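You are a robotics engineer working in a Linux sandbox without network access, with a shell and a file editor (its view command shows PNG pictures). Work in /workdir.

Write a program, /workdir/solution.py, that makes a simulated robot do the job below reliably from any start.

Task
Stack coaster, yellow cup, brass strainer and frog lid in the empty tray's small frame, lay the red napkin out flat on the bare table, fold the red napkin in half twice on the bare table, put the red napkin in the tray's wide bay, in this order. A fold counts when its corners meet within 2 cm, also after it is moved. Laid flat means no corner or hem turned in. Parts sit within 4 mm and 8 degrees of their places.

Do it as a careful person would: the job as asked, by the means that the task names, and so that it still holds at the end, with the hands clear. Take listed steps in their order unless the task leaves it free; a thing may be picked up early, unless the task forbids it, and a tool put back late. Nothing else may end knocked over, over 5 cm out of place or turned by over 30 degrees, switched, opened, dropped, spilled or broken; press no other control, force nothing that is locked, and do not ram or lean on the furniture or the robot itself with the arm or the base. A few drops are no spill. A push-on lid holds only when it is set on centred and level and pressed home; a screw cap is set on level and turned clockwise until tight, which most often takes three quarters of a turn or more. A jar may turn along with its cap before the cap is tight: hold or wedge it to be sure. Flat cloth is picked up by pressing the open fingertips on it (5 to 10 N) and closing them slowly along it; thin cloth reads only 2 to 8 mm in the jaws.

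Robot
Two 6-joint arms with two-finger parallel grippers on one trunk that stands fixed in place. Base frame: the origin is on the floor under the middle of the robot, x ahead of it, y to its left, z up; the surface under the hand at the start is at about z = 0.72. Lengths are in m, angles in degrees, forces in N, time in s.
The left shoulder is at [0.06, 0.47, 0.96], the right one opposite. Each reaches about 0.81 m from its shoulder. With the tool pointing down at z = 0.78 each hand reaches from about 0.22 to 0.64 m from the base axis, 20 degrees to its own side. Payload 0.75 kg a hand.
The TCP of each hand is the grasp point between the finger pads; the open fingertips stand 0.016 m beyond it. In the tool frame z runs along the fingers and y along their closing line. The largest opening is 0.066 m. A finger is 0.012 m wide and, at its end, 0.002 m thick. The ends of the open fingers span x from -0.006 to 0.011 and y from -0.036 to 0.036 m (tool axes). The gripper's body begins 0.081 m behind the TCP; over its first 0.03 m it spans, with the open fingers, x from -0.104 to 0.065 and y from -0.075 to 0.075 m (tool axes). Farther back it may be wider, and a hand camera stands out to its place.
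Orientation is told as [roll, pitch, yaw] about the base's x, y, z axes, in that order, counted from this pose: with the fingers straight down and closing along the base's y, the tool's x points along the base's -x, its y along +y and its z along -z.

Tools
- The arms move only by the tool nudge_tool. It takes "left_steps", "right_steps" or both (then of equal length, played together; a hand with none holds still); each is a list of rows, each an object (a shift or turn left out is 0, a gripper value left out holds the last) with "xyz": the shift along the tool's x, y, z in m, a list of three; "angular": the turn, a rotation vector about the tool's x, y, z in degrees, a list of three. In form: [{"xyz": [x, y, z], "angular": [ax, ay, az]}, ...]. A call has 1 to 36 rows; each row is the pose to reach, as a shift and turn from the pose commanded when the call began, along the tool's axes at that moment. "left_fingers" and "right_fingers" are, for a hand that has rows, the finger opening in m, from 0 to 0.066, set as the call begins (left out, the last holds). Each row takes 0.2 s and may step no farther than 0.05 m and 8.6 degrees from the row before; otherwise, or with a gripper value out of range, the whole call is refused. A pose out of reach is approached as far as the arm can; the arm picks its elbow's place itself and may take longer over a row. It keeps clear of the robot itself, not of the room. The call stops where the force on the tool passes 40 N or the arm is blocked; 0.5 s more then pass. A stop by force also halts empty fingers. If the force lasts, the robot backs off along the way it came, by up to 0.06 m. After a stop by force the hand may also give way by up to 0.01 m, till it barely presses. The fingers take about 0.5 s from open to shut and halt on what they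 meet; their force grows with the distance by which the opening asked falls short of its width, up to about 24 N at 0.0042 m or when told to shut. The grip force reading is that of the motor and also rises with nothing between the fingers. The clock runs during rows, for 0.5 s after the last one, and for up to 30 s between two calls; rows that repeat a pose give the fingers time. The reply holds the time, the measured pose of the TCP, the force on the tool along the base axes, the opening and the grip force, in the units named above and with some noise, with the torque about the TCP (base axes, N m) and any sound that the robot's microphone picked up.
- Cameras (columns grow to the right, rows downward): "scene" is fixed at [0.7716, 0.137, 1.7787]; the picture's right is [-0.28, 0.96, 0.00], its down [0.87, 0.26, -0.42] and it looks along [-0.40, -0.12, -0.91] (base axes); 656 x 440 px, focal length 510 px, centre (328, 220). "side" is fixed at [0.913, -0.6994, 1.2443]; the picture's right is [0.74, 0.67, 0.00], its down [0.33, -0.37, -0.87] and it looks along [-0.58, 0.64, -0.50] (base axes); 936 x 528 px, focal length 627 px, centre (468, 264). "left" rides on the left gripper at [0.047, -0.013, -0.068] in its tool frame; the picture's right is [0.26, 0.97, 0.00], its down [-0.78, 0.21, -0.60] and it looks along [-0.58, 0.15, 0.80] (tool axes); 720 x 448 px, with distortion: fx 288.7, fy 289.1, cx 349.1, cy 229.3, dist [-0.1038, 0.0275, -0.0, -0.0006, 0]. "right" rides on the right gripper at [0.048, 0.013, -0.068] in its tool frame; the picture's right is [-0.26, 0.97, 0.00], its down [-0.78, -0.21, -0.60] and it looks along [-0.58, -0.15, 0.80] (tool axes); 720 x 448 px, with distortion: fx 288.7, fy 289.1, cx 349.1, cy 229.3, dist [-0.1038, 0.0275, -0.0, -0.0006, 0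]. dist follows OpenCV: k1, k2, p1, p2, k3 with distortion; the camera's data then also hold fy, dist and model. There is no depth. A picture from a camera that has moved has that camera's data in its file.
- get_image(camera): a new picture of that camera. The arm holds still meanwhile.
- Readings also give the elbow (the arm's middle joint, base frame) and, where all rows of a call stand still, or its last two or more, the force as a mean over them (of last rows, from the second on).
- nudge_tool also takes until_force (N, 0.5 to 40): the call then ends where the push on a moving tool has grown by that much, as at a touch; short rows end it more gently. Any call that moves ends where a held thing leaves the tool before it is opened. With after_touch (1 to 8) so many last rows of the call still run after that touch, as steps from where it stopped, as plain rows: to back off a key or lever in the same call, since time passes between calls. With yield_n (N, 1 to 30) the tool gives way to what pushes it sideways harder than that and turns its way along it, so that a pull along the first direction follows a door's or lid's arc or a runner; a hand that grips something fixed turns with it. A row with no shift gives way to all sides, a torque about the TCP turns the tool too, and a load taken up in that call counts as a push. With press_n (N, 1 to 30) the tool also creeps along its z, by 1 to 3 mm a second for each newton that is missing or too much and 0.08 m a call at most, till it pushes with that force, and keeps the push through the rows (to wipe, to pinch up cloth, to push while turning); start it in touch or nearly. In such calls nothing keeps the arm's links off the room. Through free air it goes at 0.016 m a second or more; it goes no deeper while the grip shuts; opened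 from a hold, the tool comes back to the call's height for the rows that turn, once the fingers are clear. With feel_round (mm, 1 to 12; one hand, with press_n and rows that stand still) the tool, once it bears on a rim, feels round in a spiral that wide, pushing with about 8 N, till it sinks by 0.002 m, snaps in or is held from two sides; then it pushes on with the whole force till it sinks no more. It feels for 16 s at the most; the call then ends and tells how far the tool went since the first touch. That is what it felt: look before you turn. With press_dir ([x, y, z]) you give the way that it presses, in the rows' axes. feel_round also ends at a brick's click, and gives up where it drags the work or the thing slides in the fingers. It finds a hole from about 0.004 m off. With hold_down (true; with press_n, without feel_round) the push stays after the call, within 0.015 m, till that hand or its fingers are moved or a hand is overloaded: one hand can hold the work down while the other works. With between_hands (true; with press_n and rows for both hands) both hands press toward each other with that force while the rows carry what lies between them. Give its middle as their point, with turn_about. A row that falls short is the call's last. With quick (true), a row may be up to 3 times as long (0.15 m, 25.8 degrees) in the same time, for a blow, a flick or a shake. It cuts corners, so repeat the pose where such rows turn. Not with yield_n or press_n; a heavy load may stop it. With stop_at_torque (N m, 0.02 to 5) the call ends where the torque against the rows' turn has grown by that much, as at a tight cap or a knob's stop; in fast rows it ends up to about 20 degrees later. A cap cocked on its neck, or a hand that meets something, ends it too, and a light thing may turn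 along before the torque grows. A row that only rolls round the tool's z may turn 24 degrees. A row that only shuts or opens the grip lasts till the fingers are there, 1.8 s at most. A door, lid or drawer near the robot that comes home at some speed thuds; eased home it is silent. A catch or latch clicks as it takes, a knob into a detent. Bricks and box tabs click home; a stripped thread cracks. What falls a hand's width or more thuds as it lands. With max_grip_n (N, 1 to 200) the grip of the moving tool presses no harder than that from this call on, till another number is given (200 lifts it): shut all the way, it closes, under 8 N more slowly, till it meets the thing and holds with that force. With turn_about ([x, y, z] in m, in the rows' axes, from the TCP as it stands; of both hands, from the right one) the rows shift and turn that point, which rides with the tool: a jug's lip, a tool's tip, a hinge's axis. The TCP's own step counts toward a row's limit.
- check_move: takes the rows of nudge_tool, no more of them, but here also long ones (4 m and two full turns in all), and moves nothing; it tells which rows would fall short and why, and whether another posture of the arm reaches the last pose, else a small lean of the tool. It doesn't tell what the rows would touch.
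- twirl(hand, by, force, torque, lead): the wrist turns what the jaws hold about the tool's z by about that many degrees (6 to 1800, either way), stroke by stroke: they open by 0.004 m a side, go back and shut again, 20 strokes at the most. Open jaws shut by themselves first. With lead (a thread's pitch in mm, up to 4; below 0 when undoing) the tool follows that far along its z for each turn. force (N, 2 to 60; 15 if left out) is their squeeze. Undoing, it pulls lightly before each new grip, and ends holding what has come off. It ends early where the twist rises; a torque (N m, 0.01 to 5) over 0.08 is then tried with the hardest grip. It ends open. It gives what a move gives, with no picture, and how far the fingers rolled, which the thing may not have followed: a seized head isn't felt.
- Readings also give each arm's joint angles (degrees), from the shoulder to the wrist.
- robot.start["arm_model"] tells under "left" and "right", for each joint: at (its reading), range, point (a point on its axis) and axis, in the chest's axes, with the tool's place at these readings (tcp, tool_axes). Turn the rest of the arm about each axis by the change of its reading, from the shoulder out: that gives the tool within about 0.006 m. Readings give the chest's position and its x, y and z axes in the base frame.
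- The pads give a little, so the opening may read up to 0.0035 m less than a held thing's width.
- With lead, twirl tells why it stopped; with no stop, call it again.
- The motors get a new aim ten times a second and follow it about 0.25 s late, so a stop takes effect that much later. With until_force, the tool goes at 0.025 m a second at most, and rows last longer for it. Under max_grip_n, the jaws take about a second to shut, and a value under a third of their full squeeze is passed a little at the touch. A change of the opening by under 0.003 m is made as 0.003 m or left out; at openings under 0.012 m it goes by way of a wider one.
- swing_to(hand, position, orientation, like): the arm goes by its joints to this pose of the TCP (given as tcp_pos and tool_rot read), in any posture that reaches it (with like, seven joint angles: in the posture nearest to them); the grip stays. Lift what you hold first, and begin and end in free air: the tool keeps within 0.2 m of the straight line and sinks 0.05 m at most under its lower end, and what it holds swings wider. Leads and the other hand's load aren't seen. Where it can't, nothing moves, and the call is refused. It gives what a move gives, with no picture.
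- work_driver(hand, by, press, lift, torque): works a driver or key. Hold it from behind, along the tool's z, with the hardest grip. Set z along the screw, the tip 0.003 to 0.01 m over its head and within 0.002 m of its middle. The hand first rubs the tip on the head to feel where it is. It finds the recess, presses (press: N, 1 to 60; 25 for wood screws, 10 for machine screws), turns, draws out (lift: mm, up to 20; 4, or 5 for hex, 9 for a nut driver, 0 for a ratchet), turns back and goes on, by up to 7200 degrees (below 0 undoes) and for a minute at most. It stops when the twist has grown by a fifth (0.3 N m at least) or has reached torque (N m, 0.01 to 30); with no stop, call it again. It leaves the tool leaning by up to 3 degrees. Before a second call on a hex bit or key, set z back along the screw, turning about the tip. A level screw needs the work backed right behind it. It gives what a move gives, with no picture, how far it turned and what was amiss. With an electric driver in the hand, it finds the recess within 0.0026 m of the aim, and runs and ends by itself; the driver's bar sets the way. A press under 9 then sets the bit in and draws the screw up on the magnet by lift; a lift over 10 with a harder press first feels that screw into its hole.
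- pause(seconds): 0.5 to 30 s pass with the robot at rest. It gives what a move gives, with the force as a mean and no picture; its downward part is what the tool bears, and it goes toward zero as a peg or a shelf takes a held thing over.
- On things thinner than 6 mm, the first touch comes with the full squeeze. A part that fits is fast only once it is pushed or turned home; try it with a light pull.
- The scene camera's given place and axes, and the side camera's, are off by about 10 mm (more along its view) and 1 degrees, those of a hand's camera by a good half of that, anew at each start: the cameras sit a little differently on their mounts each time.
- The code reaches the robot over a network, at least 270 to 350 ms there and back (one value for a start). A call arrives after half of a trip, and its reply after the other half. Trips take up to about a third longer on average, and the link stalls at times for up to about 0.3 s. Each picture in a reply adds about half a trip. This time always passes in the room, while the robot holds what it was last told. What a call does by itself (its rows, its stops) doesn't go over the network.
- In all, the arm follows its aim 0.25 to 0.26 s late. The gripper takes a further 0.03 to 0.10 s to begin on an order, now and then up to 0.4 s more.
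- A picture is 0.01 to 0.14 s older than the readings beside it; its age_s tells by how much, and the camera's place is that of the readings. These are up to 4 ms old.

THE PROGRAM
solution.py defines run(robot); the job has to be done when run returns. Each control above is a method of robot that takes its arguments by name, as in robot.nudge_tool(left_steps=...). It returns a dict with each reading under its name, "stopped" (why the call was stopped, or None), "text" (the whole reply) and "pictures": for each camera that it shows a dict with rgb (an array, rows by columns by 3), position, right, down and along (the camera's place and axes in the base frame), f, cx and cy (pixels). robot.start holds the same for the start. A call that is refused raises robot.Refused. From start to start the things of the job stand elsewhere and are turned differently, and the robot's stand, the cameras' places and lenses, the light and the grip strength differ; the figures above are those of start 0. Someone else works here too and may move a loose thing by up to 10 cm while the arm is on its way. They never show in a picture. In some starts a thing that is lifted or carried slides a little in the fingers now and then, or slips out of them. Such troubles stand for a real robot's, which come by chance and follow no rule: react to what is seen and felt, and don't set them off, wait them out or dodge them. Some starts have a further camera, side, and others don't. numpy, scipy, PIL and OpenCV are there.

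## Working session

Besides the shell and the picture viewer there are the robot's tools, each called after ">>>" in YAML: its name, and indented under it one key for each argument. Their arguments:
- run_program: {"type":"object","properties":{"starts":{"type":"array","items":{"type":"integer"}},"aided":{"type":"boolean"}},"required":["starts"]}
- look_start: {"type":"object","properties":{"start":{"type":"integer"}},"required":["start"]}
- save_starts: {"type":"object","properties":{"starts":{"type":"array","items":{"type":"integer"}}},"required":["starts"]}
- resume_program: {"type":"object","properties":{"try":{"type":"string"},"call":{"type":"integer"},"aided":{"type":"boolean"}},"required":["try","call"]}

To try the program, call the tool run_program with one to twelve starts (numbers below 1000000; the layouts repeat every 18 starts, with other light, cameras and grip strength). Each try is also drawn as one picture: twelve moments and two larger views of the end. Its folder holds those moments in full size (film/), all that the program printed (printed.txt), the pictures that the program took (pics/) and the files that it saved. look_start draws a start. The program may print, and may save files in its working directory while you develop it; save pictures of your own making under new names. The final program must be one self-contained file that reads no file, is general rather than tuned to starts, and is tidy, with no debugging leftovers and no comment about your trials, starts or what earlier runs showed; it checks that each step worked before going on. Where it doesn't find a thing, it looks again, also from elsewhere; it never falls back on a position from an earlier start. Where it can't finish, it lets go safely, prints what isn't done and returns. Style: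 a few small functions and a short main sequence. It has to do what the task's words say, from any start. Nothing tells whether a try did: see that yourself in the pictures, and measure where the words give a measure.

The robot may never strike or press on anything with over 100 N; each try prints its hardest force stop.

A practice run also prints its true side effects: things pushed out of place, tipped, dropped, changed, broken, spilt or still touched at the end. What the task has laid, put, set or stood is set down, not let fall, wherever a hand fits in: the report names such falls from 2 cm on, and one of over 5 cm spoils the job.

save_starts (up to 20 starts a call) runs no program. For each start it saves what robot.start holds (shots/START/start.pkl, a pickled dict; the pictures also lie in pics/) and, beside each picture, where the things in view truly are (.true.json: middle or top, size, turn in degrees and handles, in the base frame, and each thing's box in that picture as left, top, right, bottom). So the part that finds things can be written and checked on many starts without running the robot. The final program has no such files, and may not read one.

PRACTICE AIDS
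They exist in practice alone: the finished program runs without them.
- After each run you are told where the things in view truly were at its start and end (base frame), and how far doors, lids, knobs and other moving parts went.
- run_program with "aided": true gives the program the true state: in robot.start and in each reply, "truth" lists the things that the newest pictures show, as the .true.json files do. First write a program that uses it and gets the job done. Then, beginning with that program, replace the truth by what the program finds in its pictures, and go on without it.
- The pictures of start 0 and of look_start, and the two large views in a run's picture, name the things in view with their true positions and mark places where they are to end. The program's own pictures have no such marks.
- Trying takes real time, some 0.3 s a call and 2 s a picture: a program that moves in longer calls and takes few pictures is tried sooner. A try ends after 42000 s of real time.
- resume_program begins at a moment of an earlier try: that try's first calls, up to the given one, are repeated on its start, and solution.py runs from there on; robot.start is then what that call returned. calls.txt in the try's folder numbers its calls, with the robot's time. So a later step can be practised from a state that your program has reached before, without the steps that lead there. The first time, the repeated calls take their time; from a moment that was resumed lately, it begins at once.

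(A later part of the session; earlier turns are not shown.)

```bash
cd /workdir; cat src/h_fold.py src/i_main.py
```

```text
# ---------------------------------------------------------------- folding the napkin
# For each fold the hands pinch both ends of the middle line and lift the napkin by it. Then they draw it
# toward the robot and down, so that the two hanging halves come to lie on each other.
P = {}

RIDGE = (0.001, 20, 6, 3)    # how readily hands yield that hold such a line
# Stations of the two draws: distance from the end, height, and tilt of the hands.
FIRST_DRAW = [(.21, .15, 10), (.21, .125, 10), (.16, .095, 10), (.11, .08, 15), (.055, .055, 25), (0, .02, 35)]
SECOND_DRAW = [(.24, .145, 25), (.24, .135, 25), (.16, .112, 25), (.1, .088, 25), (.05, .057, 25), (0, .02, 25)]

# Where a hand pinches: between which corners, how far toward the second one and how far in from the rim;
# the lean that it likes; and by how much the cloth that it draws in from the two sides may differ.
Pinch = namedtuple("Pinch", "corners bias inset lean slack")


def radial(arm, point, line):
    """The heading along a line that points away from the arm's shoulder."""
    outward = heading(point - arm.shoulder)
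    return outward + wrap(line - outward, 180)


def side_axes(corners, pinch):
    """The directions along the side that is to be pinched, and out of the cloth there."""
    first, second = corners[list(pinch.corners)]
    along = unit(second - first)
    return along, np.cross(along, UP) * np.sign(np.cross(along, UP) @ (first - corners.mean(0)))


def side_ends(outlines, corners, pinch):
    """Both ends of the side that is to be pinched, each in the outline for its corner; None where hidden."""
    along, out = side_axes(corners, pinch)
    return [outlines[k].farthest(corners[k], way * along + .3 * out) for k, way in zip(pinch.corners, (-1, 1))]


def corner_outlines(rig, corners, line):
    """The napkin's outline at each corner, as the hand on that side sees it from above."""
    outlines = {}
    for pair in ((0, 1), (3, 2)):
        rig.travel({arm: aimed(at_height(corners[k], 0), radial(arm, corners.mean(0), line), 0, .09)
                    for arm, k in zip(rig.arms, pair)}, over=.07, grip=.06)
        for arm, k in zip(rig.arms, pair):
            outlines[k] = Outline(rig.look(arm), .6 * corners[k] + .4 * corners.mean(0), .14)
    return outlines


def side_middle(outlines, corners, pinch):
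    """The point that is to be pinched, or None if the rim is not where it was."""
    (along, out), ends = side_axes(corners, pinch), side_ends(outlines, corners, pinch)
    if any(end is None for end in ends):
        return None
    middle = np.mean(ends, 0) + along * pinch.bias
    rim = np.vstack([outlines[k].rim[outlines[k].real] for k in pinch.corners]) - middle
    rim = rim[(np.abs(rim @ along) < .03) & (np.abs(rim @ out) < .035)]
    DBG('ends', *pinch.corners, ends, middle, along, out, rim)
    return at_height(middle + out * (np.median(rim @ out) - pinch.inset), .002) if len(rim) > 30 else None


def edge_pose(point, yaw, lean):
    """A hand with the lowest part of its fingertips on a point."""
    return hand_pose(point, yaw, lean) @ frame(position=[-.0025 - .0085 * np.clip(lean / 8, -1, 1), 0, 0])


def line_grips(rig, points, pinches, width):
    """Both hands' poses on two points: in reach, clear of each other and leaning about as they would like."""
    leans, line = np.arange(-50, 51, 5), heading(points[0] - points[1])
    picks = np.indices((len(leans), len(leans))).reshape(2, -1)
    poses = {arm: np.array([edge_pose(point, radial(arm, np.mean(points, 0), line), lean) for lean in leans])[pick]
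             for arm, point, pick in zip(rig.arms, points, picks)}
    strain = rig.room.strain(poses, {arm: width for arm in rig.arms}).max(1)
    best = np.argmin(((leans[picks].T - [pinch.lean for pinch in pinches]) ** 2).sum(1) / 1e6 + strain)
    DBG('grips', leans[picks[:, best]], strain[best], points)
    return {arm: poses[arm][best] for arm in poses} if strain[best] < Room.MARGIN else None


def bear_down(rig, shifts, force, grip=None):
    """Presses the hands on the table while their fingertips swing along it, about the point where the arm gives."""
    swings = {arm: np.r_[shift[:2], 0, np.cross(shift, UP) / .28] for arm, shift in shifts.items()}
    down = -unit(sum(arm.pose[2, :3] for arm in shifts))
    rig.send({arm: [arm.row(nudged(arm.sent, swing * share)) for share in (.5, 1, 1)] for arm, swing in swings.items()},
             grip, {"press_n": force, "press_dir": down.tolist()})


def land(rig, arm, goal, force):
    """Presses the open fingertips on the cloth, again and again until they are centred on the goal."""
    aim, inward = goal, unit((arm.shoulder - goal[:3, 3]) * [1, 1, 0])
    for attempt in range(4):
        for height in (.05, .03)[not attempt:]:
            rig.move(lifted({arm: aim}, height))
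        rig.move({arm: aim}, speed=0.04, free=False)
        bear_down(rig, {arm: inward * force * P.get('k', .0007)}, force)
        miss = (arm.tip - goal[:3, 3]) * [1, 1, 0]
        DBG('land', arm, goal)
        if abs(miss @ goal[:3, 1]) < .0015 and norm(miss) < .004:
            break
        aim = shifted(aim, -miss)


def iron(rig, arm, goal):
    """Presses the cloth flat between the places where the fingers are to pinch it."""
    for width in (.026, .004):
        rig.move(lifted({arm: goal}, .025), grip=width)
        rig.move({arm: goal}, speed=0.04, free=False)
        rig.press(arm, 10, 3)
        rig.move(lifted({arm: goal}, .04))


def pinch_line(rig, goals, width, force, ironed):
    """Shuts both hands on the cloth at once, so that one ridge rises between them."""
    rig.travel(lifted(goals, .04), over=.06, give=RIDGE, grip=width, max_grip_n=200)
    for arm in ironed:
        iron(rig, arm, goals[arm])
        rig.move(lifted({arm: goals[arm]}, .04), grip=width)
    DBG('before', goals, width)
    for arm in sorted(goals, key=lambda arm: goals[arm][0, 3]):
        land(rig, arm, goals[arm], force)
    DBG('stage', goals, width)
    for narrower in np.arange(width - .008, .015, -.0079):
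        bear_down(rig, {arm: (goals[arm][:3, 3] - arm.tip) * P.get('gain', .8) for arm in goals}, force, narrower)
        DBG('stage', goals, width)
    rig.stay(rig.arms, grip=0)


def uneven(rig, before, goals, pinches, width):
    """The hands that hold no cloth, or have not drawn it in alike from both sides."""
    corners, view, arms = before.corners(), rig.look(), []
    after = [Outline(view, corner, .07) for corner in corners]
    for arm, pinch in zip(rig.arms, pinches):
        along, drift = side_axes(corners, pinch)[0], arm.tip - goals[arm][:3, 3]
        ends = zip(side_ends([before] * 4, corners, pinch), side_ends(after, corners, pinch), (1, -1))
        drawn = [way * (now_ - then - drift) @ along for then, now_, way in ends if then is not None and now_ is not None]
        DBG('drawn', arm, drawn)
        even = drawn and np.ptp(drawn) < pinch.slack and abs(np.mean(drawn) + .004 - width / 2) < .0065
        arms += [] if even and has_cloth(arm) else [arm]
    return arms


def pinch_middle(rig, pinches, width, force, ironed=()):
    """Pinches the napkin's middle line; lets go and begins again while the pinch is uneven."""
    for attempt in range(4):
        outline = overview(rig)
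        corners = outline.corners()
        outlines = corner_outlines(rig, corners, heading(side_axes(corners, pinches[0])[1]))
        points = [side_middle(outlines, corners, pinch) for pinch in pinches]
        goals = all(point is not None for point in points) and line_grips(rig, points, pinches, width + .008)
        if goals:
            pinch_line(rig, goals, width, force, ironed)
            ironed = uneven(rig, outline, goals, pinches, width)
            if not ironed or (attempt == 3 and has_cloth(*rig.arms)):
                return True
            bear_down(rig, {arm: 0 * UP for arm in rig.arms}, force, width)
            let_go(rig, rig.arms, width)
    return False


def carried(held, place, yaw, tilt):
    """The hands that hold a line, moved so that it lies at a place across a heading, and tilted toward that."""
    left, right = (pose[:3, 3] for pose in held.values())
    motion = level(place, yaw) @ np.linalg.inv(level(at_height((left + right) / 2, 0), heading(left - right) - 90))
    return {arm: nudged(motion @ pose, np.r_[0, 0, 0, -toward(yaw + 90) * np.radians(tilt)]) for arm, pose in held.items()}


def draw_stations(held, end, way):
    return [carried(held, end + [ahead, 0, height], 0, tilt) for ahead, height, tilt in way]


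def easiest_end(rig, held, way, ends):
    """Of these ends of a draw, each with a cost, the one for which the hands have to turn aside least."""
    def cost(option):
        stations = fill(draw_stations(held, option[1], way), 0.04, 12)
        eased, strain = rig.ease(stations, RIDGE)
        twist = max(norm(gap(planned[arm], poses[arm])[1][::2]) for planned, poses in zip(stations, eased) for arm in held)
        return option[0] + 15 * strain + .2 * twist

    return min(ends, key=cost)[1]


def draw_down(rig, way, ends, pull=0.0):
    """Lifts the pinched line, pulls it taut, draws the napkin down toward the robot and lets go."""
    line = rig.left.tip - rig.right.tip
    held = {arm: shifted(arm.pose, unit(line) * pull * side) for arm, side in zip(rig.arms, (1, -1))}
    (ahead, height, tilt), yaw, end = way[0], wrap(heading(line) - 90), easiest_end(rig, held, way, ends)
    first, last = at_height(rig.right.tip + line / 2, height), end + [ahead, 0, height]
    rig.steer(lifted(held, .03), give=RIDGE, speed=0.08)
    rig.steer(lifted(held, height - .005), give=RIDGE, speed=0.08)
    rig.steer(*[carried(held, first + (last - first) * share ** 2, yaw * (1 - share), tilt * share)
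                for share in (.25, .5, .75, 1)], give=RIDGE, speed=0.1)
    DBG('over', end)
    rig.steer(*draw_stations(held, end, way[1:]), give=RIDGE, speed=0.06)
    DBG('down', end)
    rig.stay(rig.arms, grip=.025)
    rig.steer({arm: shifted(arm.pose, [-.012, 0, .03]) for arm in rig.arms}, speed=0.05)
    rig.steer(lifted(now(rig.arms), .05), give=FREE)


def ends_near(room, x, y, half):
    """Points where a draw of this half width can end, each with its distance from the best place."""
    x = max(room.edge + .016, x)
    low, high = lane(room, x, half)
    return [(abs(aside - y) + ahead, at_height([x + ahead, aside], 0))
            for aside in np.linspace(max(low, -.1), max(min(high, .07), low), 13) for ahead in (0, .02)]


def fold_once(rig):
    """Folds the flat napkin in half, to one side of the robot's middle."""
    if not pinch_middle(rig, [Pinch(corners, P.get('b1', -.002), .012, 15, .009) for corners in ((0, 3), (1, 2))], .04, 8):
        return False
    ends = ends_near(rig.room, .33, P.get('y1', .045), SIDE / 2 + .012)
    draw_down(rig, FIRST_DRAW, [(cost + 5 * max(0, .03 - abs(end[1])), end) for cost, end in ends], .007)
    return overview(rig).fills(.283, .143, .018)


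def fold_again(rig, side):
    """Folds the strip in half. The hand on this side takes the far hems, well inside so that both come along."""
    pinches = [Pinch((2, 3), 0, .035, -15, .016), Pinch((1, 0), 0, .008, 20, .007)][::side]
    if not pinch_middle(rig, pinches, .056, 10, [rig.arms[side > 0]] * P.get('iron', 1)):
        return False
    draw_down(rig, SECOND_DRAW, ends_near(rig.room, .32, .05 * side, SIDE / 4 + .02))
    return overview(rig).fills(.15, .145, .025)


# ---------------------------------------------------------------- squaring and stowing the napkin

def open_corner(rig, arm, guess, outward):
    """The folded napkin's open corner, as far out as its outermost tip and midway between its layers. Or None."""
    rig.travel({arm: aimed(at_height(guess, 0), outward, -5, .09)}, over=.1, grip=OPEN)
    outline = Outline(rig.look(arm), guess, .08, .004)
    if not outline.tip_near(guess, .04, span=40):
        return None
    rim = outline.rim[outline.real]
    far = max(rim @ toward(outward))
    rim = rim[rim @ toward(outward) > far - .04]
    meet = sum(way * max(rim @ way) for way in (toward(outward + 45), toward(outward - 45)))
    return at_height(meet + toward(outward) * (far - meet @ toward(outward)), 0)


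def lift_packet(rig, arm, side):
    """Gathers the four corners at the far end of this side, which brings them into line, and lifts the napkin."""
    for attempt in range(3):
        corners = overview(rig).corners()
        guess = corners[3 if side > 0 else 2]
        outward = heading(guess - corners.mean(0))
        corner = open_corner(rig, arm, guess, outward)
        cost, pose = (NO_WAY, None) if corner is None else stance(rig, arm, corner, outward + 180, OPEN, P.get('bite', .028), 0, True)
        if cost < NO_WAY and sweep(rig, {arm: pose(corner)}, OPEN):
            rig.steer(*[{arm: shifted(arm.pose, UP * rise - toward(outward) * back)}
                        for rise, back in ((.04, 0), (.13, .03), (.22, .07))], free=False)
            return has_cloth(arm)
        let_go(rig, [arm], OPEN)
    return False


def lay_packet(rig, arm, corner, yaw):
    """Draws the hanging napkin down along a heading, so that its open corner comes to lie at this point."""
    def hand(back, height, lean):
        return {arm: hand_pose(corner - toward(yaw) * back + UP * height, yaw, lean)}

    rig.steer(hand(.21, .22, 0), free=False)
    rig.steer(hand(.2, .17, 0), hand(.16, .145, 15), hand(.095, .115, 15), hand(.033, .055, 25), speed=0.1, free=False)
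    rig.steer(hand(0, .012, 25), speed=0.05)
    let_go(rig, [arm], .04)
    return overview(rig).fills(.143, .137, .02)


def square_up(rig, side):
    """Brings the folded napkin's corners together, and lays it down with them at its far left."""
    arm, x = rig.arms[side < 0], lay_site(rig.room)[0]
    corner = at_height([x + .16, min(lane(rig.room, x, .05)[1], .09 + .07 * side)], 0)
    return lift_packet(rig, arm, side) and lay_packet(rig, arm, corner, 45)


def fold_napkin(rig):
    """Lays the napkin out and folds it twice; begins anew if a fold does not come out."""
    for attempt in range(P.get('tries', 3)):
        lay_out(rig)
        if fold_once(rig):
            side = 1 if overview(rig).middle[1] > 0 else -1
            if fold_again(rig, side) and square_up(rig, side):
                return
        let_go(rig, rig.arms)
    raise Trouble("the corners do not meet")


def stow(rig):
    """Lays the folded napkin in the tray's wide bay."""
    if not lift_packet(rig, rig.left, 1):
        raise Trouble("cannot pick up the folded napkin")
    corner, yaw = apply(TRAY.pose, [.066, -.022, .007]), TRAY.yaw - 45
    rig.steer(lifted(now([rig.left]), .09), {rig.left: hand_pose(corner - toward(yaw) * .12 + UP * .31, yaw, 15)}, free=False)
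    if not lay_packet(rig, rig.left, corner, yaw):
        raise Trouble("the napkin has come unfolded")


def DBG(*a):
    pass


# ---------------------------------------------------------------- the job

def withdraw(rig):
    """Sets down whatever the hands still hold, and takes them clear."""
    for arm in rig.arms:
        if .0006 < arm.width < .059:
            floor = rig.room.top_near(arm.tip, .03) + .003
            rig.move({arm: shifted(arm.pose, UP * min(0, floor - arm.tip[2]))}, speed=0.04, free=False, until_force=10)
            rig.stay([arm], grip=OPEN)
            rig.move(lifted(now([arm]), .06), speed=0.06)
    park(rig)


def run(robot):
    rig = Rig(robot)
    steps = {"find the things": survey,
             **{f"stack the {part.name}": partial(stack, part=part) for part in PARTS},
             "lay out and fold the napkin": fold_napkin,
             "put the napkin in the tray": stow}
    try:
        for name in list(steps):
            steps[name](rig)
            del steps[name]
    except Trouble as trouble:
        print(f"Not done: {'; '.join(steps)}. Reason: {trouble}.")
        with suppress(Trouble):
            withdraw(rig)
```

```bash
cd /workdir; cat src/g_lay.py; diff src/g_lay.py bak/src_166/g_lay.py
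```

```text
# ---------------------------------------------------------------- laying the napkin out
# Corners that trail over the table come to lie flat. So the hands lay the napkin down toward the robot
# by its near corners; where those are not to be had, they first lay it down the other way round.

# Stations of a held hem on its way down: distance from the end, height, and lean of the hands.
LAY = [(.34, .245, 55), (.205, .21, 35), (.125, .16, 20), (.055, .08, 10), (.012, .025, 10)]


def lane(room, x, half):
    """The lowest and highest y along which a thing of this half width can be drawn over bare table toward x."""
    free = [y for y in np.arange(DISH.place[1], TRAY.place[1], .005)
            if room.bare([at_height([x + ahead, y], 0) for ahead in np.arange(0, SIDE, .02)], 0.005)]
    if len(free) * .005 < SIDE:
        raise Trouble("there is no room on the table for the napkin")
    half = min(half, (free[-1] - free[0]) / 2)
    return free[0] + half, free[-1] - half


def lay_site(room):
    """Where the middle of the flat napkin's near hem is to lie."""
    x = max(room.edge + .03, .29)
    return at_height([x, np.clip(0, *lane(room, x, SIDE / 2 + .05))], 0)


def cheapest(rig, arm, options, width):
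    """Of these poses, each with a cost, the best one that the arm can take. Or None."""
    over = rig.room.arm_strain(arm, np.array([pose for _, pose in options]), width)[1].max(1)
    best = np.argmin([cost for cost, _ in options] + 1e4 * np.maximum(over + .008, 0))
    return options[best][1] if over[best] < .003 else None


def pinch_wad(rig, arm, goal):
    """Presses the open fingertips on the cloth below them and shuts them."""
    rig.lower({arm: goal}, hover=.035, within=.002)
    rig.press(arm, 6, 3)
    rig.press(arm, 6, 1, grip=0)
    return arm.width > .0006


def draw_out(rig, outline, site):
    """Draws the napkin low out of the dish and away from the robot, so that two corners trail flat behind."""
    arm, yaw = rig.right, DISH.yaw + 90
    wad = at_height(outline.middle + toward(yaw - 10) * .043, .008)
    goal = cheapest(rig, arm, [(abs(turn_) + lean, hand_pose(wad, yaw + turn_, lean))
                               for turn_ in range(-70, 71, 10) for lean in range(0, 41, 5)], .06)
    if goal is None:
        raise Trouble("cannot reach the napkin in the dish")
    rig.travel({arm: shifted(goal, UP * .07)}, grip=.06, max_grip_n=12)
    if still_there(DISH, rig.look(arm)) and pinch_wad(rig, arm, goal):
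        far = min(site[0] + .17, .52)
        reach = arm.shoulder[1] + np.sqrt(.69 ** 2 - (far - arm.shoulder[0]) ** 2)
        y = min(TRAY.place[1] - .225, reach, max(DISH.place[1] + .31, site[0] - .31))
        start, bend, end = arm.tip, at_height([site[0] + .075, y], .065), at_height([far, y], .05)
        turned_by = heading(arm.pose[:3, 1]) - 90 - yaw
        way = [(at_height(start, .07), yaw), (at_height(.6 * start + .4 * bend, .08), 95), (bend - [0, .04, 0], 88),
               (bend + [.025, -.01, 0], 70), (end, 50), (at_height(end, .015), 50)]
        rig.steer(*[{arm: hand_pose(tip, heading_ + turned_by, 10)} for tip, heading_ in way], speed=0.1, free=False)
    let_go(rig, [arm])


def far_grips(rig, outline, site):
    """Pinches near the napkin's two far corners, or one pinch where both hands do not fit or reach."""
    goals = {}
    for arm, side in sorted(zip(rig.arms, (1, -1)), key=lambda hand: -hand[1] * site[1]):
        goal = cheapest(rig, arm, [(lean / 2 - 1000 * point @ toward(55 * side),
                                    hand_pose(at_height(point, .003), heading(point - arm.shoulder) * .8, lean))
                                   for point in [outline.middle, *outline.inner] for lean in (0, 15, 30)], .04)
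        if goal is not None and rig.ease([{**goals, arm: goal}], (0, 0, 0, 0), .04)[1] < .003:
            goals[arm] = goal
    if not goals:
        raise Trouble("cannot reach the napkin")
    return goals


def shake_out(rig, outline, site):
    """Lifts the napkin by the top layer of its far side, and lays it down away from the robot."""
    goals = far_grips(rig, outline, site)
    rig.travel(lifted(goals, .06), grip=.04, max_grip_n=200)
    held = [arm for arm, goal in goals.items() if pinch_wad(rig, arm, goal)]
    if len(held) == len(goals):
        half = norm(held[0].tip - held[-1].tip) / 2
        way = [{arm: hand_pose(site + [SIDE - back, half * side, height], -30 * side, 10)
                for arm, side in zip(rig.arms, (1, -1)) if arm in held} for back, height, _ in [(.34, .32, 0), *LAY]]
        rig.steer(lifted(now(held), .05), speed=0.08)
        rig.steer(lifted(now(held), .2), way[0], give=(0.003, 15, 20, 15), free=False)
        rig.steer(*way[1:], give=(0.003, 15, 20, 15), speed=0.1, free=False)
    let_go(rig, list(goals))


def near_hem(rig, outline):
    """Two neighbouring corners on the near or right side that the left and the right hand can take. Or None."""
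    tips = outline.tips(widest=112)
    pairs = [(left, right) for left, right in zip(tips, tips[1:] + tips[:1])
             if -140 < heading(right[0] - left[0]) < -10 and .12 < norm(right[0] - left[0]) < .3
             and rig.room.bare([left[0], right[0]], .012)
             and all(stance(rig, arm, *tip)[0] < NO_WAY for arm, tip in zip(rig.arms, (left, right)))]
    return max(pairs, key=lambda pair: pair[1][0] @ toward(-98), default=None)


def take_in_turn(rig, first, other):
    """Pinches a corner with the right hand, pulls a hem straight by it, and pinches the hem's other end."""
    left, right = rig.arms
    if not pinch_corners(rig, {right: first}):
        return False
    way = heading(right.tip - other[0]) - P.get('swing', 0)
    goal = at_height(other[0] + toward(way) * max(norm(right.tip - other[0]), .235), P.get('lift', .05))
    rig.steer(lifted(now([right]), .035), {right: hand_pose(goal, way + 135, 10)}, speed=0.08)
    other = Outline(rig.look(), other[0], .16).tip_near(other[0], .1)
    return bool(other) and pinch_corners(rig, {left: (other[0], heading(right.tip - other[0]) + 45)}) and has_cloth(right)


def spread(rig, site):
    """Lifts the napkin by the two held corners and lays it down from its far hem to the site."""
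    far = min(LAY[0][0], .67 - site[0])
    rig.steer(lifted(now(rig.arms), .04), speed=0.08)
    rig.steer(hem(rig, site, .08, .15, 10), hem(rig, site, .2, .31, 35), hem(rig, site, far + .005, .30, 55),
              give=(0.003, 15, 20, 15), free=False)
    rig.steer(*[hem(rig, site, min(ahead, far), height, lean) for ahead, height, lean in LAY],
              give=(0.002, 15, 20, 15), speed=0.1, free=False)
    rig.steer(hem(rig, site, .002, .006, 10), speed=0.06, free=False)


def trails_flat(rig, site):
    """Whether the napkin lies stretched out beyond the hands, with both far corners sharp."""
    outline = Outline(rig.look(), site + [SIDE / 2, 0, 0], .22)
    far = [outline.tip_near(site + [.25, side * SIDE / 2, 0], .05, span=16, widest=115) for side in (1, -1)]
    return all(far) and norm(far[0][0] - far[1][0]) > .25 and all(
        norm(tip - arm.tip) > .236 for (tip, _), arm in zip(far, rig.arms))


def lies_flat(outline, site):
    """Whether the napkin lies flat at the site, with each of its corners sharp."""
    corners = outline.corners()
    sides, diagonals = (norm(corners - np.roll(corners, step, 0)) for step in (1, 2))
    return (all(outline.tip_near(corner, .008, span=16, widest=115) for corner in corners) and outline.area > .064
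            and sides.min() > .24 and diagonals.min() > .355 and norm(corners[:2].mean(0) - site) < .05)


def lay_out(rig):
    """Lays the napkin out flat on the bare table."""
    tries = 0
    for attempt in range(10):
        outline, site = overview(rig), lay_site(rig.room)
        if lies_flat(outline, site):
            return
        pair = tries < 2 and near_hem(rig, outline)
        if norm((outline.middle - DISH.place)[:2]) < .06:
            draw_out(rig, overview(rig, .02), site)
        elif pair:
            for _ in range(3 * take_in_turn(rig, *pair[::-1])):
                spread(rig, site)
                if not has_cloth(*rig.arms) or trails_flat(rig, site):
                    break
            let_go(rig, rig.arms)
        else:
            shake_out(rig, outline, site)
        tries = tries + 1 if pair else 0
    raise Trouble("the napkin does not lie flat")
4,9d3
< # Corners that trail over the table come to lie flat. So the hands lay the napkin down toward the robot
< # by its near corners; where those are not to be had, they first lay it down the other way round.
< 
< # Stations of a held hem on its way down: distance from the end, height, and lean of the hands.
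< LAY = [(.34, .245, 55), (.205, .21, 35), (.125, .16, 20), (.055, .08, 10), (.012, .025, 10)]
< 
27,35c21,28
< def cheapest(rig, arm, options, width):
<     """Of these poses, each with a cost, the best one that the arm can take. Or None."""
<     over = rig.room.arm_strain(arm, np.array([pose for _, pose in options]), width)[1].max(1)
<     best = np.argmin([cost for cost, _ in options] + 1e4 * np.maximum(over + .008, 0))
<     return options[best][1] if over[best] < .003 else None
< 
< 
< def pinch_wad(rig, arm, goal):
<     """Presses the open fingertips on the cloth below them and shuts them."""
---
> def take_wad(rig, arm, wad, yaw):
>     """Pinches a wad of the heaped napkin lightly, at about this heading."""
>     options = [(abs(turn_) + lean, hand_pose(wad, yaw + turn_, lean)) for turn_ in range(-70, 71, 10) for lean in range(0, 41, 5)]
>     over = rig.room.arm_strain(arm, np.array([pose for _, pose in options]), .06)[1].max(1)
>     goal = options[np.argmin([cost for cost, _ in options] + 1e4 * np.maximum(over + .008, 0))][1]
>     rig.travel({arm: shifted(goal, UP * .07)}, grip=.06, max_grip_n=12)
>     if rig.room.top_near(wad, 0) > TABLE and not still_there(DISH, rig.look(arm)):
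>         return False
39c32
<     return arm.width > .0006
---
>     return arm.width > .002
42c35
< def draw_out(rig, outline, site):
---
> def draw_out(rig, site):
45,51c38
<     wad = at_height(outline.middle + toward(yaw - 10) * .043, .008)
<     goal = cheapest(rig, arm, [(abs(turn_) + lean, hand_pose(wad, yaw + turn_, lean))
<                                for turn_ in range(-70, 71, 10) for lean in range(0, 41, 5)], .06)
<     if goal is None:
<         raise Trouble("cannot reach the napkin in the dish")
<     rig.travel({arm: shifted(goal, UP * .07)}, grip=.06, max_grip_n=12)
<     if still_there(DISH, rig.look(arm)) and pinch_wad(rig, arm, goal):
---
>     if take_wad(rig, arm, at_height(overview(rig, .02).middle + toward(yaw - 10) * .043, .008), yaw):
63,99c50,56
< def far_grips(rig, outline, site):
<     """Pinches near the napkin's two far corners, or one pinch where both hands do not fit or reach."""
<     goals = {}
<     for arm, side in sorted(zip(rig.arms, (1, -1)), key=lambda hand: -hand[1] * site[1]):
<         goal = cheapest(rig, arm, [(lean / 2 - 1000 * point @ toward(55 * side),
<                                     hand_pose(at_height(point, .003), heading(point - arm.shoulder) * .8, lean))
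<                                    for point in [outline.middle, *outline.inner] for lean in (0, 15, 30)], .04)
<         if goal is not None and rig.ease([{**goals, arm: goal}], (0, 0, 0, 0), .04)[1] < .003:
<             goals[arm] = goal
<     if not goals:
<         raise Trouble("cannot reach the napkin")
<     return goals
< 
< 
< def shake_out(rig, outline, site):
<     """Lifts the napkin by the top layer of its far side, and lays it down away from the robot."""
<     goals = far_grips(rig, outline, site)
<     rig.travel(lifted(goals, .06), grip=.04, max_grip_n=200)
<     held = [arm for arm, goal in goals.items() if pinch_wad(rig, arm, goal)]
<     if len(held) == len(goals):
<         half = norm(held[0].tip - held[-1].tip) / 2
<         way = [{arm: hand_pose(site + [SIDE - back, half * side, height], -30 * side, 10)
<                 for arm, side in zip(rig.arms, (1, -1)) if arm in held} for back, height, _ in [(.34, .32, 0), *LAY]]
<         rig.steer(lifted(now(held), .05), speed=0.08)
<         rig.steer(lifted(now(held), .2), way[0], give=(0.003, 15, 20, 15), free=False)
<         rig.steer(*way[1:], give=(0.003, 15, 20, 15), speed=0.1, free=False)
<     let_go(rig, list(goals))
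< 
< 
< def near_hem(rig, outline):
<     """Two neighbouring corners on the near or right side that the left and the right hand can take. Or None."""
<     tips = outline.tips(widest=112)
<     pairs = [(left, right) for left, right in zip(tips, tips[1:] + tips[:1])
<              if -140 < heading(right[0] - left[0]) < -10 and .12 < norm(right[0] - left[0]) < .3
<              and rig.room.bare([left[0], right[0]], .012)
<              and all(stance(rig, arm, *tip)[0] < NO_WAY for arm, tip in zip(rig.arms, (left, right)))]
<     return max(pairs, key=lambda pair: pair[1][0] @ toward(-98), default=None)
---
> def flat_corners(outline):
>     """The napkin's corners if it lies flat, with each of them sharp; else None."""
>     corners = outline.corners()
>     sides, diagonals = (norm(corners - np.roll(corners, step, 0)) for step in (1, 2))
>     sharp = all(outline.tip_near(corner, .008, span=16, widest=115) for corner in corners)
>     return corners if sharp and sides.min() > .24 and diagonals.min() > .355 and outline.area > .064 else None
> 
100a58,61
> def right_corner(rig, outline):
>     """The corner for the right hand: on the bare table, in its reach and farthest to the near right. Or None."""
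>     tips = [tip for tip in outline.tips(widest=110) if rig.room.bare([tip[0]], .012) and stance(rig, rig.right, *tip)[0] < NO_WAY]
>     return max(tips, key=lambda tip: tip[0] @ toward(-98), default=None)
102,103c63,65
< def take_in_turn(rig, first, other):
<     """Pinches a corner with the right hand, pulls a hem straight by it, and pinches the hem's other end."""
---
> 
> def take_in_turn(rig, outline, corner):
>     """Pinches the right corner, pulls the near hem straight by it, and pinches the corner at the hem's other end."""
105c67,68
<     if not pinch_corners(rig, {right: first}):
---
>     other = outline.rim[np.argmax(outline.rim @ toward(heading(corner[0] - outline.middle) - 85))]
>     if not pinch_corners(rig, {right: corner}):
107,111c70,75
<     way = heading(right.tip - other[0]) - P.get('swing', 0)
<     goal = at_height(other[0] + toward(way) * max(norm(right.tip - other[0]), .235), P.get('lift', .05))
<     rig.steer(lifted(now([right]), .035), {right: hand_pose(goal, way + 135, 10)}, speed=0.08)
<     other = Outline(rig.look(), other[0], .16).tip_near(other[0], .1)
<     return bool(other) and pinch_corners(rig, {left: (other[0], heading(right.tip - other[0]) + 45)}) and has_cloth(right)
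---
>     way = min(heading(right.tip - other), -55)
>     goal = at_height(other + toward(way) * max(norm(right.tip - other), .25), .025)
>     goal[2] += rig.room.top_near(goal, .05) - TABLE
>     rig.steer(lifted(now([right]), goal[2] - right.tip[2]), {right: hand_pose(goal, way + 135, 10)}, speed=0.08)
>     corner = Outline(rig.look(), other, .12).tip_near(other, .06)
>     return bool(corner) and pinch_corners(rig, {left: (corner[0], heading(right.tip - corner[0]) + 45)}) and has_cloth(right)
116c80
<     far = min(LAY[0][0], .67 - site[0])
---
>     far = min(.345, .675 - site[0])
118c82
<     rig.steer(hem(rig, site, .08, .15, 10), hem(rig, site, .2, .31, 35), hem(rig, site, far + .005, .30, 55),
---
>     rig.steer(hem(rig, site, 0, .08, .15), hem(rig, site, 0, .2, .31, 35), hem(rig, site, 0, far, .30, 55),
120c84,85
<     rig.steer(*[hem(rig, site, min(ahead, far), height, lean) for ahead, height, lean in LAY],
---
>     rig.steer(*[hem(rig, site, 0, *station) for station in ((far - .005, .245, 55), (.205, .21, 35), (.125, .16, 20),
>                                                             (.055, .08), (.012, .025))],
122c87
<     rig.steer(hem(rig, site, .002, .006, 10), speed=0.06, free=False)
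---
>     rig.steer(hem(rig, site, 0, .002, .006), speed=0.06, free=False)
133,140d97
< def lies_flat(outline, site):
<     """Whether the napkin lies flat at the site, with each of its corners sharp."""
<     corners = outline.corners()
<     sides, diagonals = (norm(corners - np.roll(corners, step, 0)) for step in (1, 2))
<     return (all(outline.tip_near(corner, .008, span=16, widest=115) for corner in corners) and outline.area > .064
<             and sides.min() > .24 and diagonals.min() > .355 and norm(corners[:2].mean(0) - site) < .05)
< 
< 
142,159c99,113
<     """Lays the napkin out flat on the bare table."""
<     tries = 0
<     for attempt in range(10):
<         outline, site = overview(rig), lay_site(rig.room)
<         if lies_flat(outline, site):
<             return
<         pair = tries < 2 and near_hem(rig, outline)
<         if norm((outline.middle - DISH.place)[:2]) < .06:
<             draw_out(rig, overview(rig, .02), site)
<         elif pair:
<             for _ in range(3 * take_in_turn(rig, *pair[::-1])):
<                 spread(rig, site)
<                 if not has_cloth(*rig.arms) or trails_flat(rig, site):
<                     break
<             let_go(rig, rig.arms)
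<         else:
<             shake_out(rig, outline, site)
<         tries = tries + 1 if pair else 0
---
>     """Lays the napkin out flat and returns its corners."""
>     for attempt in range(5):
>         outline = overview(rig)
>         if flat_corners(outline) is not None:
>             return flat_corners(outline)
>         corner = norm((outline.middle - DISH.place)[:2]) > .08 and right_corner(rig, outline)
>         if not corner:
>             draw_out(rig, lay_site(rig.room))
>             continue
>         site = lay_site(rig.room)
>         for _ in range(3 * take_in_turn(rig, outline, corner)):
>             spread(rig, site)
>             if not has_cloth(*rig.arms) or trails_flat(rig, site):
>                 break
>         let_go(rig, rig.arms)
```

```bash
cd /workdir; cat src/a_base.py src/b1_room.py src/b2_robot.py
```

```text
"""Stacks a guest tea set in its tray, then lays out, folds and stows the napkin.

The scene camera finds things and checks each step; the hand cameras calibrate the arms
and measure close up. A hand's pose is that of the point between its fingertips.
Lengths are in metres and angles in degrees unless a comment says otherwise.
"""
import copy
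from collections import namedtuple
from contextlib import suppress
from functools import partial

import cv2
import numpy as np
from scipy import ndimage
from scipy.optimize import least_squares
from scipy.spatial.transform import Rotation

TABLE = 0.72                 # height of the table top
TIP = 0.016                  # fingertips beyond the TCP
OPEN = 0.066                 # largest finger opening
UP = np.array([0.0, 0.0, 1.0])


class Trouble(Exception):
    """A step that could not be done."""


# ---------------------------------------------------------------- geometry

def turn(vector):
    """Rotation matrix of a rotation vector in radians."""
    return cv2.Rodrigues(np.asarray(vector, float))[0]


def frame(rotation=np.eye(3), position=(0, 0, 0)):
    pose = np.eye(4)
    pose[:3, :3], pose[:3, 3] = rotation, position
    return pose


def level(position, yaw=0.0):
    return frame(turn(UP * np.radians(yaw)), position)


def hand_pose(tip, yaw=0.0, lean=0.0):
    """Fingers down, closing across the heading yaw and leaning toward it."""
    return level(tip, yaw) @ frame(turn([0, -np.radians(lean), 0]) @ np.diag([-1.0, 1, -1]))


def aimed(target, yaw, lean, away):
    """A hand pose at a distance from the target, which then shows clear of the fingers in its camera."""
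    return hand_pose(target, yaw, lean) @ frame(position=[0.3 * away - 0.014, 0, -away])


def shifted(pose, by):
    return frame(position=by) @ pose


def nudged(pose, change):
    """The pose after a shift and a turn (radians) about its own origin."""
    return frame(turn(change[3:]) @ pose[:3, :3], pose[:3, 3] + change[:3])


def apply(pose, points):
    return np.asarray(points) @ pose[:3, :3].T + pose[:3, 3]


def gap(a, b):
    """Shift and rotation vector (radians) from pose a to pose b, in base axes."""
    return b[:3, 3] - a[:3, 3], Rotation.from_matrix(b[:3, :3] @ a[:3, :3].T).as_rotvec()


def between(a, b, share):
    shift, spin = gap(a, b)
    return frame(turn(spin * share) @ a[:3, :3], a[:3, 3] + shift * share)


def norm(v):
    return np.linalg.norm(v, axis=-1)


def dot(a, b):
    return np.sum(a * b, axis=-1)


def unit(v):
    return v / (norm(v)[..., None] + 1e-12)


def heading(v):
    return np.degrees(np.arctan2(v[1], v[0]))


def toward(yaw):
    return np.array([np.cos(np.radians(yaw)), np.sin(np.radians(yaw)), 0.0])


def wrap(angle, period=360):
    return (angle + period / 2) % period - period / 2


def at_height(point, height):
    return np.array([point[0], point[1], TABLE + height])


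# ---------------------------------------------------------------- keeping clear

def hand_balls():
    """Balls that enclose a hand, fingers first: x, y, z and radius in its frame, and the side it opens to."""
    fingers = [(0, side * r / 2, -back, r, side) for back, r in ((.03, .009), (.055, .015), (.08, .021))
               for side in (-1, 1)]
    rail = [(x, y, -.11, .017, 0) for x in (-.015, .015) for y in (-.06, -.03, 0, .03, .06)]
    camera = [(x, y, -.093, .016, 0) for x in (.04, .053) for y in (-.012, .012)]
    rest = [(-.05, 0, -.125, .025, 0), (-.085, 0, -.125, .028, 0), (-.085, 0, -.15, .025, 0),
            (0, 0, -.15, .04, 0), (0, 0, -.19, .04, 0)]
    return np.array(fingers + rail + camera + rest)


class Room:
    """What the arms must keep clear of, and how far poses fail to."""

    BALLS = hand_balls()
    RADII = np.r_[BALLS[:, 3], [.04] * 5]
    MARGIN = 0.007

    def __init__(self):
        self.boxes, self.edge = {}, None
        self.put("platform", [-.04, 0, .81], [.218, .62, .05])

    def put(self, name, middle, half, yaw=0.0):
        self.boxes[name] = (level(middle, yaw), np.array(half))

    def top_near(self, point, radius):
        """The height of the tallest thing on the table within a radius of a point."""
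        return max([TABLE] + [pose[2, 3] + half[2] for pose, half in self.boxes.values() if norm(
            np.maximum(np.abs((point - pose[:3, 3]) @ pose[:3, :2]) - half[:2], 0)) <= radius])

    def bare(self, points, margin):
        """Whether all points lie on the bare table, with a margin to its edge and to the things on it."""
        return all(point[0] > self.edge + margin and self.top_near(point, margin) == TABLE for point in points)

    def arm_strain(self, arm, poses, width):
        """For a stack of poses: the centres of the arm's balls, and by how much each limit is passed."""
        elbow, wrist, angles = arm.posture(poses)
        local = self.BALLS[:, :3] + np.outer(self.BALLS[:, 4], [0, width / 2, 0])
        hand = np.einsum("nij,kj->nki", poses[:, :3, :3], local) + poses[:, None, :3, 3]
        balls = np.hstack([hand, wrist[:, None] + (elbow - wrist)[:, None] * np.linspace(0, 1, 5)[:, None]])
        span = norm(wrist - arm.shoulder)[:, None]
        down, aside = angles[:, 1:2] * np.cos(np.radians(angles[:, :1])), angles[:, 1:2] * np.sin(np.radians(angles[:, :1]))
        over = [span - 0.57, 0.2 - span, (np.abs(angles[:, 1:]) - [118, 162]) / 500, (29 - down - np.hypot(aside, 10)) / 500,
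                (TABLE + self.MARGIN + self.RADII - balls[..., 2])[:, 6:]]
        for pose, half in self.boxes.values():
            beyond = np.abs((balls - pose[:3, 3]) @ pose[:3, :3]) - half
            over.append(self.RADII + self.MARGIN - norm(np.maximum(beyond, 0)) - np.minimum(beyond.max(-1), 0))
        return balls, np.hstack(over)

    def strain(self, poses, widths):
        """By how much each limit is passed, for stacks of poses of one or both arms."""
        parts = [self.arm_strain(arm, poses[arm], widths[arm]) for arm in poses]
        over = [part[1] for part in parts]
        if len(parts) == 2:
            apart = norm(parts[0][0][:, :, None] - parts[1][0][:, None]) - self.RADII - self.RADII[:, None]
            over.append(1.5 * self.MARGIN - apart.min(-1))
        return np.maximum(np.hstack(over), 0)

    def ease(self, goals, widths, give, change=None):
        """Poses near the goals that pass no limit, the change that leads to them and the strain left.

        give tells, for each arm that may yield, how readily it does: the shift, then the turns
        about its heading, its closing line and the vertical.
        """
        scale = np.concatenate([np.r_[[g[0]] * 3, np.radians(g[1:])] for g in give.values()])
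        last = np.zeros(len(scale)) if change is None else change
        change, probes = last, np.vstack([np.zeros(len(scale)), np.eye(len(scale)) * 0.01])

        def varied(changes):
            poses = {arm: np.repeat(goal[None], len(changes), 0) for arm, goal in goals.items()}
            for arm, part in zip(give, np.split(changes * scale, len(give), 1)):
                axes = level([0, 0, 0], heading(goals[arm][:3, 1]) - 90)[:3, :3]
                tilt, spin = (Rotation.from_rotvec(part[:, 3:] * share @ axes.T) for share in ([1, 1, 0], [0, 0, 1]))
                poses[arm][:, :3, :3] = (spin * tilt).as_matrix() @ goals[arm][:3, :3]
                poses[arm][:, :3, 3] += part[:, :3]
            return poses

        for count in range(30):
            over = self.strain(varied(change + probes), widths) / 0.001
            slope = (over[1:] - over[0]) / 0.01
            step = np.linalg.solve(slope @ slope.T + np.eye(len(scale)), -slope @ over[0] - change + 0.5 * last)
            if norm(step) < 0.01:
                break
            change = change + step / max(1, norm(step) / (0.5 * 0.85 ** count))
        poses = varied(change[None])
        return {arm: poses[arm][0] for arm in give}, change, self.strain(poses, widths).max()


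# ---------------------------------------------------------------- the robot

# How readily a hand yields, as Room.ease takes it.
FREE = (0.01, 15, 15, 15)    # empty, in the air
HELD = (0, 15, 20, 15)       # with cloth in its fingers
LEVEL = (0, 0, 15, 4)        # both fingertips at one height


class Arm:
    """Kinematics of one arm, with its lag and the errors that its readings do not show."""

    JOINTS = [0, 1, 3, 4, 5, 6]
    # Spread of the errors: joint zeros (radians), base shift, camera shift and turn.
    SPREAD = np.array([.012, .008, .008, .04, .04, .05] + [.006] * 3 + [.004] * 3 + [.008] * 3)
    # How far friction lets each joint trail its command.
    PLAY = np.radians([.15, .65, .42, .1, .12, .1])

    def __init__(self, side, start):
        model, chest = start["arm_model"][side], np.array(start["chest position"])
        self.side = side
        self.zero = np.radians(model["at"])[self.JOINTS]
        self.limits = np.radians(model["range"])[self.JOINTS]
        self.points = np.array(model["point"])[self.JOINTS] + chest
        self.axes = unit(np.array(model["axis"])[self.JOINTS])
        tool = Rotation.from_matrix(np.array(model["tool_axes"]).T).as_matrix()
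        self.tool = frame(tool, model["tcp"] + chest) @ frame(position=UP * TIP)
        self.shoulder = self.points[1]
        self.error, self.wood = np.zeros(len(self.SPREAD)), None
        self.floor = 0.0             # how high the fingertips seem to be when they touch the table
        self.note(start)
        self.play = np.zeros(6)
        self.take_stock()

    def note(self, reply):
        angles = Rotation.from_euler("xyz", reply[self.side + "_tool_rot"], degrees=True)
        tcp = frame(angles.as_matrix() @ np.diag([-1.0, 1, -1]), reply[self.side + "_tcp_pos"])
        self.read = tcp @ frame(position=UP * TIP)
        self.joints = self.solve(self.read, np.radians(reply[self.side + "_joint angles"])[self.JOINTS])[0]
        self.width = reply[self.side + "_grip_width"]

    def take_stock(self):
        """Counts what the hand has missed so far as done, so that the next move makes up for it."""
        self.sent = self.chain(self.joints + self.play)[0]

    def chain(self, joints):
        """The hand's pose, and a point and the axis of each joint."""
        pose, points, axes = np.eye(4), [], []
        for point, axis, angle in zip(self.points, self.axes, joints - self.zero):
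            points.append(apply(pose, point))
            axes.append(pose[:3, :3] @ axis)
            spin = turn(axis * angle)
            pose = pose @ frame(spin, point - spin @ point)
        return pose @ self.tool, np.array(points), np.array(axes)

    def solve(self, pose, joints):
        """Joint angles near the given ones for a pose, and how far they miss it."""
        for _ in range(25):
            now, points, axes = self.chain(joints)
            miss = np.concatenate(gap(now, pose))
            if norm(miss) < 2e-5:
                break
            slope = np.hstack([np.cross(axes, now[:3, 3] - points), axes]).T
            step = slope.T @ np.linalg.solve(slope @ slope.T + 1e-4 * np.eye(6), miss)
            joints = np.clip(joints + step / max(1, 2 * norm(step)), *self.limits.T)
        return joints, norm(miss)

    def posture(self, poses):
        """For a stack of hand poses: elbows, wrists, and the wrist's swing, bend and roll in degrees."""
        fingers = poses[:, :3, 2]
        wrist = poses[:, :3, 3] - 0.216 * fingers
        span = norm(wrist - self.shoulder)[:, None]
        out = (wrist - self.shoulder) / span
        hinge = unit(np.cross(UP, out))
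        along = (span ** 2 + 0.306 ** 2 - 0.3 ** 2) / (2 * span)
        elbow = self.shoulder + out * along + np.cross(out, hinge) * np.sqrt(np.maximum(0.306 ** 2 - along ** 2, 0))
        fore = unit(wrist - elbow)
        axis = unit(np.cross(fore, fingers))
        swing, roll, flat = (np.arctan2(dot(np.cross(a, b), about), dot(a, b)) for a, b, about in (
            (hinge, axis, fore), (axis, poses[:, :3, 1], fingers), (hinge, poses[:, :3, 1], fingers)))
        bend = np.arccos(np.clip(dot(fore, fingers), -1, 1))
        return elbow, wrist, np.degrees([swing, bend, flat + wrap(roll - flat, 2 * np.pi)]).T

    def halfway(self, a, b):
        """A pose between two, on the way round that the wrist can roll."""
        outward = np.array([heading(pose[:3, 3] - self.shoulder) for pose in (a, b)])
        first, last = outward + wrap([heading(pose[:3, 1]) - 90 for pose in (a, b)] - outward)
        half = np.r_[0, 0, 0, UP * np.radians(last - first) / 2]
        return between(nudged(a, half), nudged(b, -half), 0.5)

    def true_pose(self, joints, error):
        return shifted(self.chain(joints + error[:6])[0], error[6:9])

    @property
    def pose(self):
        return self.true_pose(self.joints, self.error)

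    @property
    def tip(self):
        return self.pose[:3, 3]

    def pressing(self, force):
        """The options that make a call press straight down."""
        return {"press_n": force, "press_dir": (-self.pose[2, :3]).tolist()}

    def outline(self):
        """Centres and radii of balls that cover the whole arm."""
        elbow, wrist, _ = self.posture(self.pose[None])
        links = np.vstack([np.linspace(wrist[0], elbow[0], 12), np.linspace(elbow[0], self.shoulder, 10)])
        hand = Room.BALLS[:, :3] + np.outer(Room.BALLS[:, 4], [0, self.width / 2, 0])
        tips = [(0, side * self.width / 2, -back) for side in (-1, 1) for back in (.005, .017, .042)]
        return (np.vstack([apply(self.pose, np.vstack([hand, tips])), links]),
                np.r_[Room.BALLS[:, 3], [.005, .007, .012] * 2, [.03] * 12, [.045] * 10])

    def lead(self, poses):
        """Commands that take the hand truly through the poses, each with the joints' share of play."""
        joints, anchor, play, last, out = self.joints, self.joints, self.play, self.sent, []
        for pose in poses:
            joints = self.solve(shifted(pose, -self.error[6:9]), joints + self.error[:6])[0] - self.error[:6]
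            moved = np.abs(joints - anchor) > 0.001
            play = np.where(moved, self.PLAY * np.sign(joints - anchor), play)
            anchor = np.where(moved, joints, anchor)
            command = self.chain(anchor + play)[0]
            shift, spin = gap(last, command)
            last = between(last, command, 1 / max(1, norm(shift) / 0.046, norm(spin) / 0.11))
            out.append((last, play))
        return out

    def row(self, command):
        """The step from the last command to this one, as nudge_tool takes it."""
        step = frame(position=UP * TIP) @ np.linalg.inv(self.sent) @ command @ frame(position=-UP * TIP)
        return {"xyz": step[:3, 3].tolist(),
                "angular": Rotation.from_matrix(step[:3, :3]).as_rotvec(degrees=True).tolist()}


class Rig:
    """Both arms and the cameras."""

    def __init__(self, robot):
        self.robot = robot
        self.left, self.right = Arm("left", robot.start), Arm("right", robot.start)
        self.arms = (self.left, self.right)
        self.room, self.stand = Room(), Stand()

    def look(self, arm=None):
        """A new picture from a hand's camera, or else from the scene camera."""
        mount = arm or self.stand
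        picture = self.robot.get_image(camera=mount.side)["pictures"][mount.side]
        return View(picture, mount, [other for other in self.arms if other is not arm])

    def ease(self, stations, give, grip=None, alone=False):
        """The stations, changed so as to keep clear and in reach, and the worst strain that is left."""
        eased, change, worst = [], None, 0.0
        widths = {arm: arm.width if grip is None or arm not in stations[0] else grip for arm in self.arms}
        for goals in stations:
            others = {} if alone else now(self.arms)
            poses, change, strain = self.room.ease({**others, **goals}, widths, {arm: give for arm in goals}, change)
            eased.append(poses)
            worst = max(worst, strain)
        return eased, worst

    def steer(self, *stations, give=HELD, **options):
        """A move on which the hands turn aside as far as they must, and pass by a station that stops them."""
        way = fill([now(stations[0]), *stations], 0.04, 12)
        way, strain = self.ease(way, give, options.get("grip"))
        if strain > Room.MARGIN:
            raise Trouble("no clear way for the arms")
        for attempt in range(3):
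            if self.move(*way, **options):
                return True
            reached = np.argmin([sum(norm(arm.tip - goal[:3, 3]) for arm, goal in goals.items()) for goals in way])
            way = way[reached + 2:] or way[-1:]
        return False

    def travel(self, goals, over=0.13, give=FREE, speed=0.17, **options):
        """Takes the hands up to a height over the table, across and down to their goals."""
        def raised(pose):
            return shifted(pose, UP * max(0, TABLE + over - pose[2, 3]))

        first, last = ({arm: raised(poses[arm]) for arm in goals} for poses in (now(goals), goals))
        halfway = {arm: arm.halfway(first[arm], last[arm]) for arm in goals}
        return self.steer(first, halfway, last, goals, give=give, speed=speed, **options)

    def move(self, *stations, speed=0.14, grip=None, free=True, **options):
        """Takes the hands through stations, each a pose for every moving arm. True unless stopped.

        What a free move misses, the next one makes up for; not so where a touch may hold it back.
        """
        arms = list(stations[0])
        dense = fill([now(arms), *stations], 0.2 * speed, 5.0)
        plans = {arm: arm.lead([station[arm] for station in dense]) for arm in arms}
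        for first in range(0, len(dense), 27):
            part = {arm: plan[first:first + 27] for arm, plan in plans.items()}
            if not self.send({arm: [arm.row(pose) for pose, _ in plan] for arm, plan in part.items()}, grip, options):
                return False
            for arm, plan in part.items():
                arm.sent, arm.play = plan[-1]
        for arm in arms:
            if free:
                arm.take_stock()
        return True

    def send(self, rows, grip, options):
        call = dict(options)
        for arm in rows:
            call[arm.side + "_steps"] = rows[arm]
            if grip is not None:
                call[arm.side + "_fingers"] = float(grip)
        try:
            reply = self.robot.nudge_tool(**call)
        except self.robot.Refused as refusal:
            raise Trouble(f"a move was refused ({refusal})")
        short = bool(reply["stopped"]) or "out of reach" in reply["text"]
        for arm in self.arms:
            arm.note(reply)
            if arm in rows and (short or "press_n" in options):
                arm.take_stock()
        return not short

    def lower(self, goals, hover=0.005, within=0.0012, point=(0, 0, 0)):
        """Stops over the goals to correct what a point of the hand misses, then goes down. False if held up."""
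        def off(arm):
            return norm(apply(arm.pose - goals[arm], point)[:2]) > within

        if not self.move(lifted(goals, hover), speed=0.045):
            return False
        for _ in range(4):
            if arms := list(filter(off, goals)):
                self.move({arm: shifted(goals[arm], UP * (arm.tip[2] - goals[arm][2, 3] - .0005)) for arm in arms})
        return self.move(goals, speed=0.02, free=False) and all(arm.tip[2] < goals[arm][2, 3] + .004 for arm in goals)

    def stay(self, arms, rows=1, grip=None, **options):
        self.send({arm: [{"xyz": [0, 0, 0]}] * rows for arm in arms}, grip, options)

    def press(self, arm, force, rows, grip=None, **options):
        self.stay([arm], rows, grip, **arm.pressing(force), **options)


def now(arms):
    return {arm: arm.pose for arm in arms}


def lifted(poses, height):
    return {arm: shifted(pose, UP * height) for arm, pose in poses.items()}


def fill(stations, shift, spin):
    """The stations after the first, with more between them so that no step exceeds shift or spin."""
    dense = []
    for last, goals in zip(stations, stations[1:]):
        gaps = [gap(last[arm], goals[arm]) for arm in goals]
        count = max(1, int(np.ceil(max(max(norm(s) / shift, np.degrees(norm(r)) / spin) for s, r in gaps))))
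        dense += [{arm: between(last[arm], goals[arm], (k + 1) / count) for arm in goals} for k in range(count)]
    return dense
```

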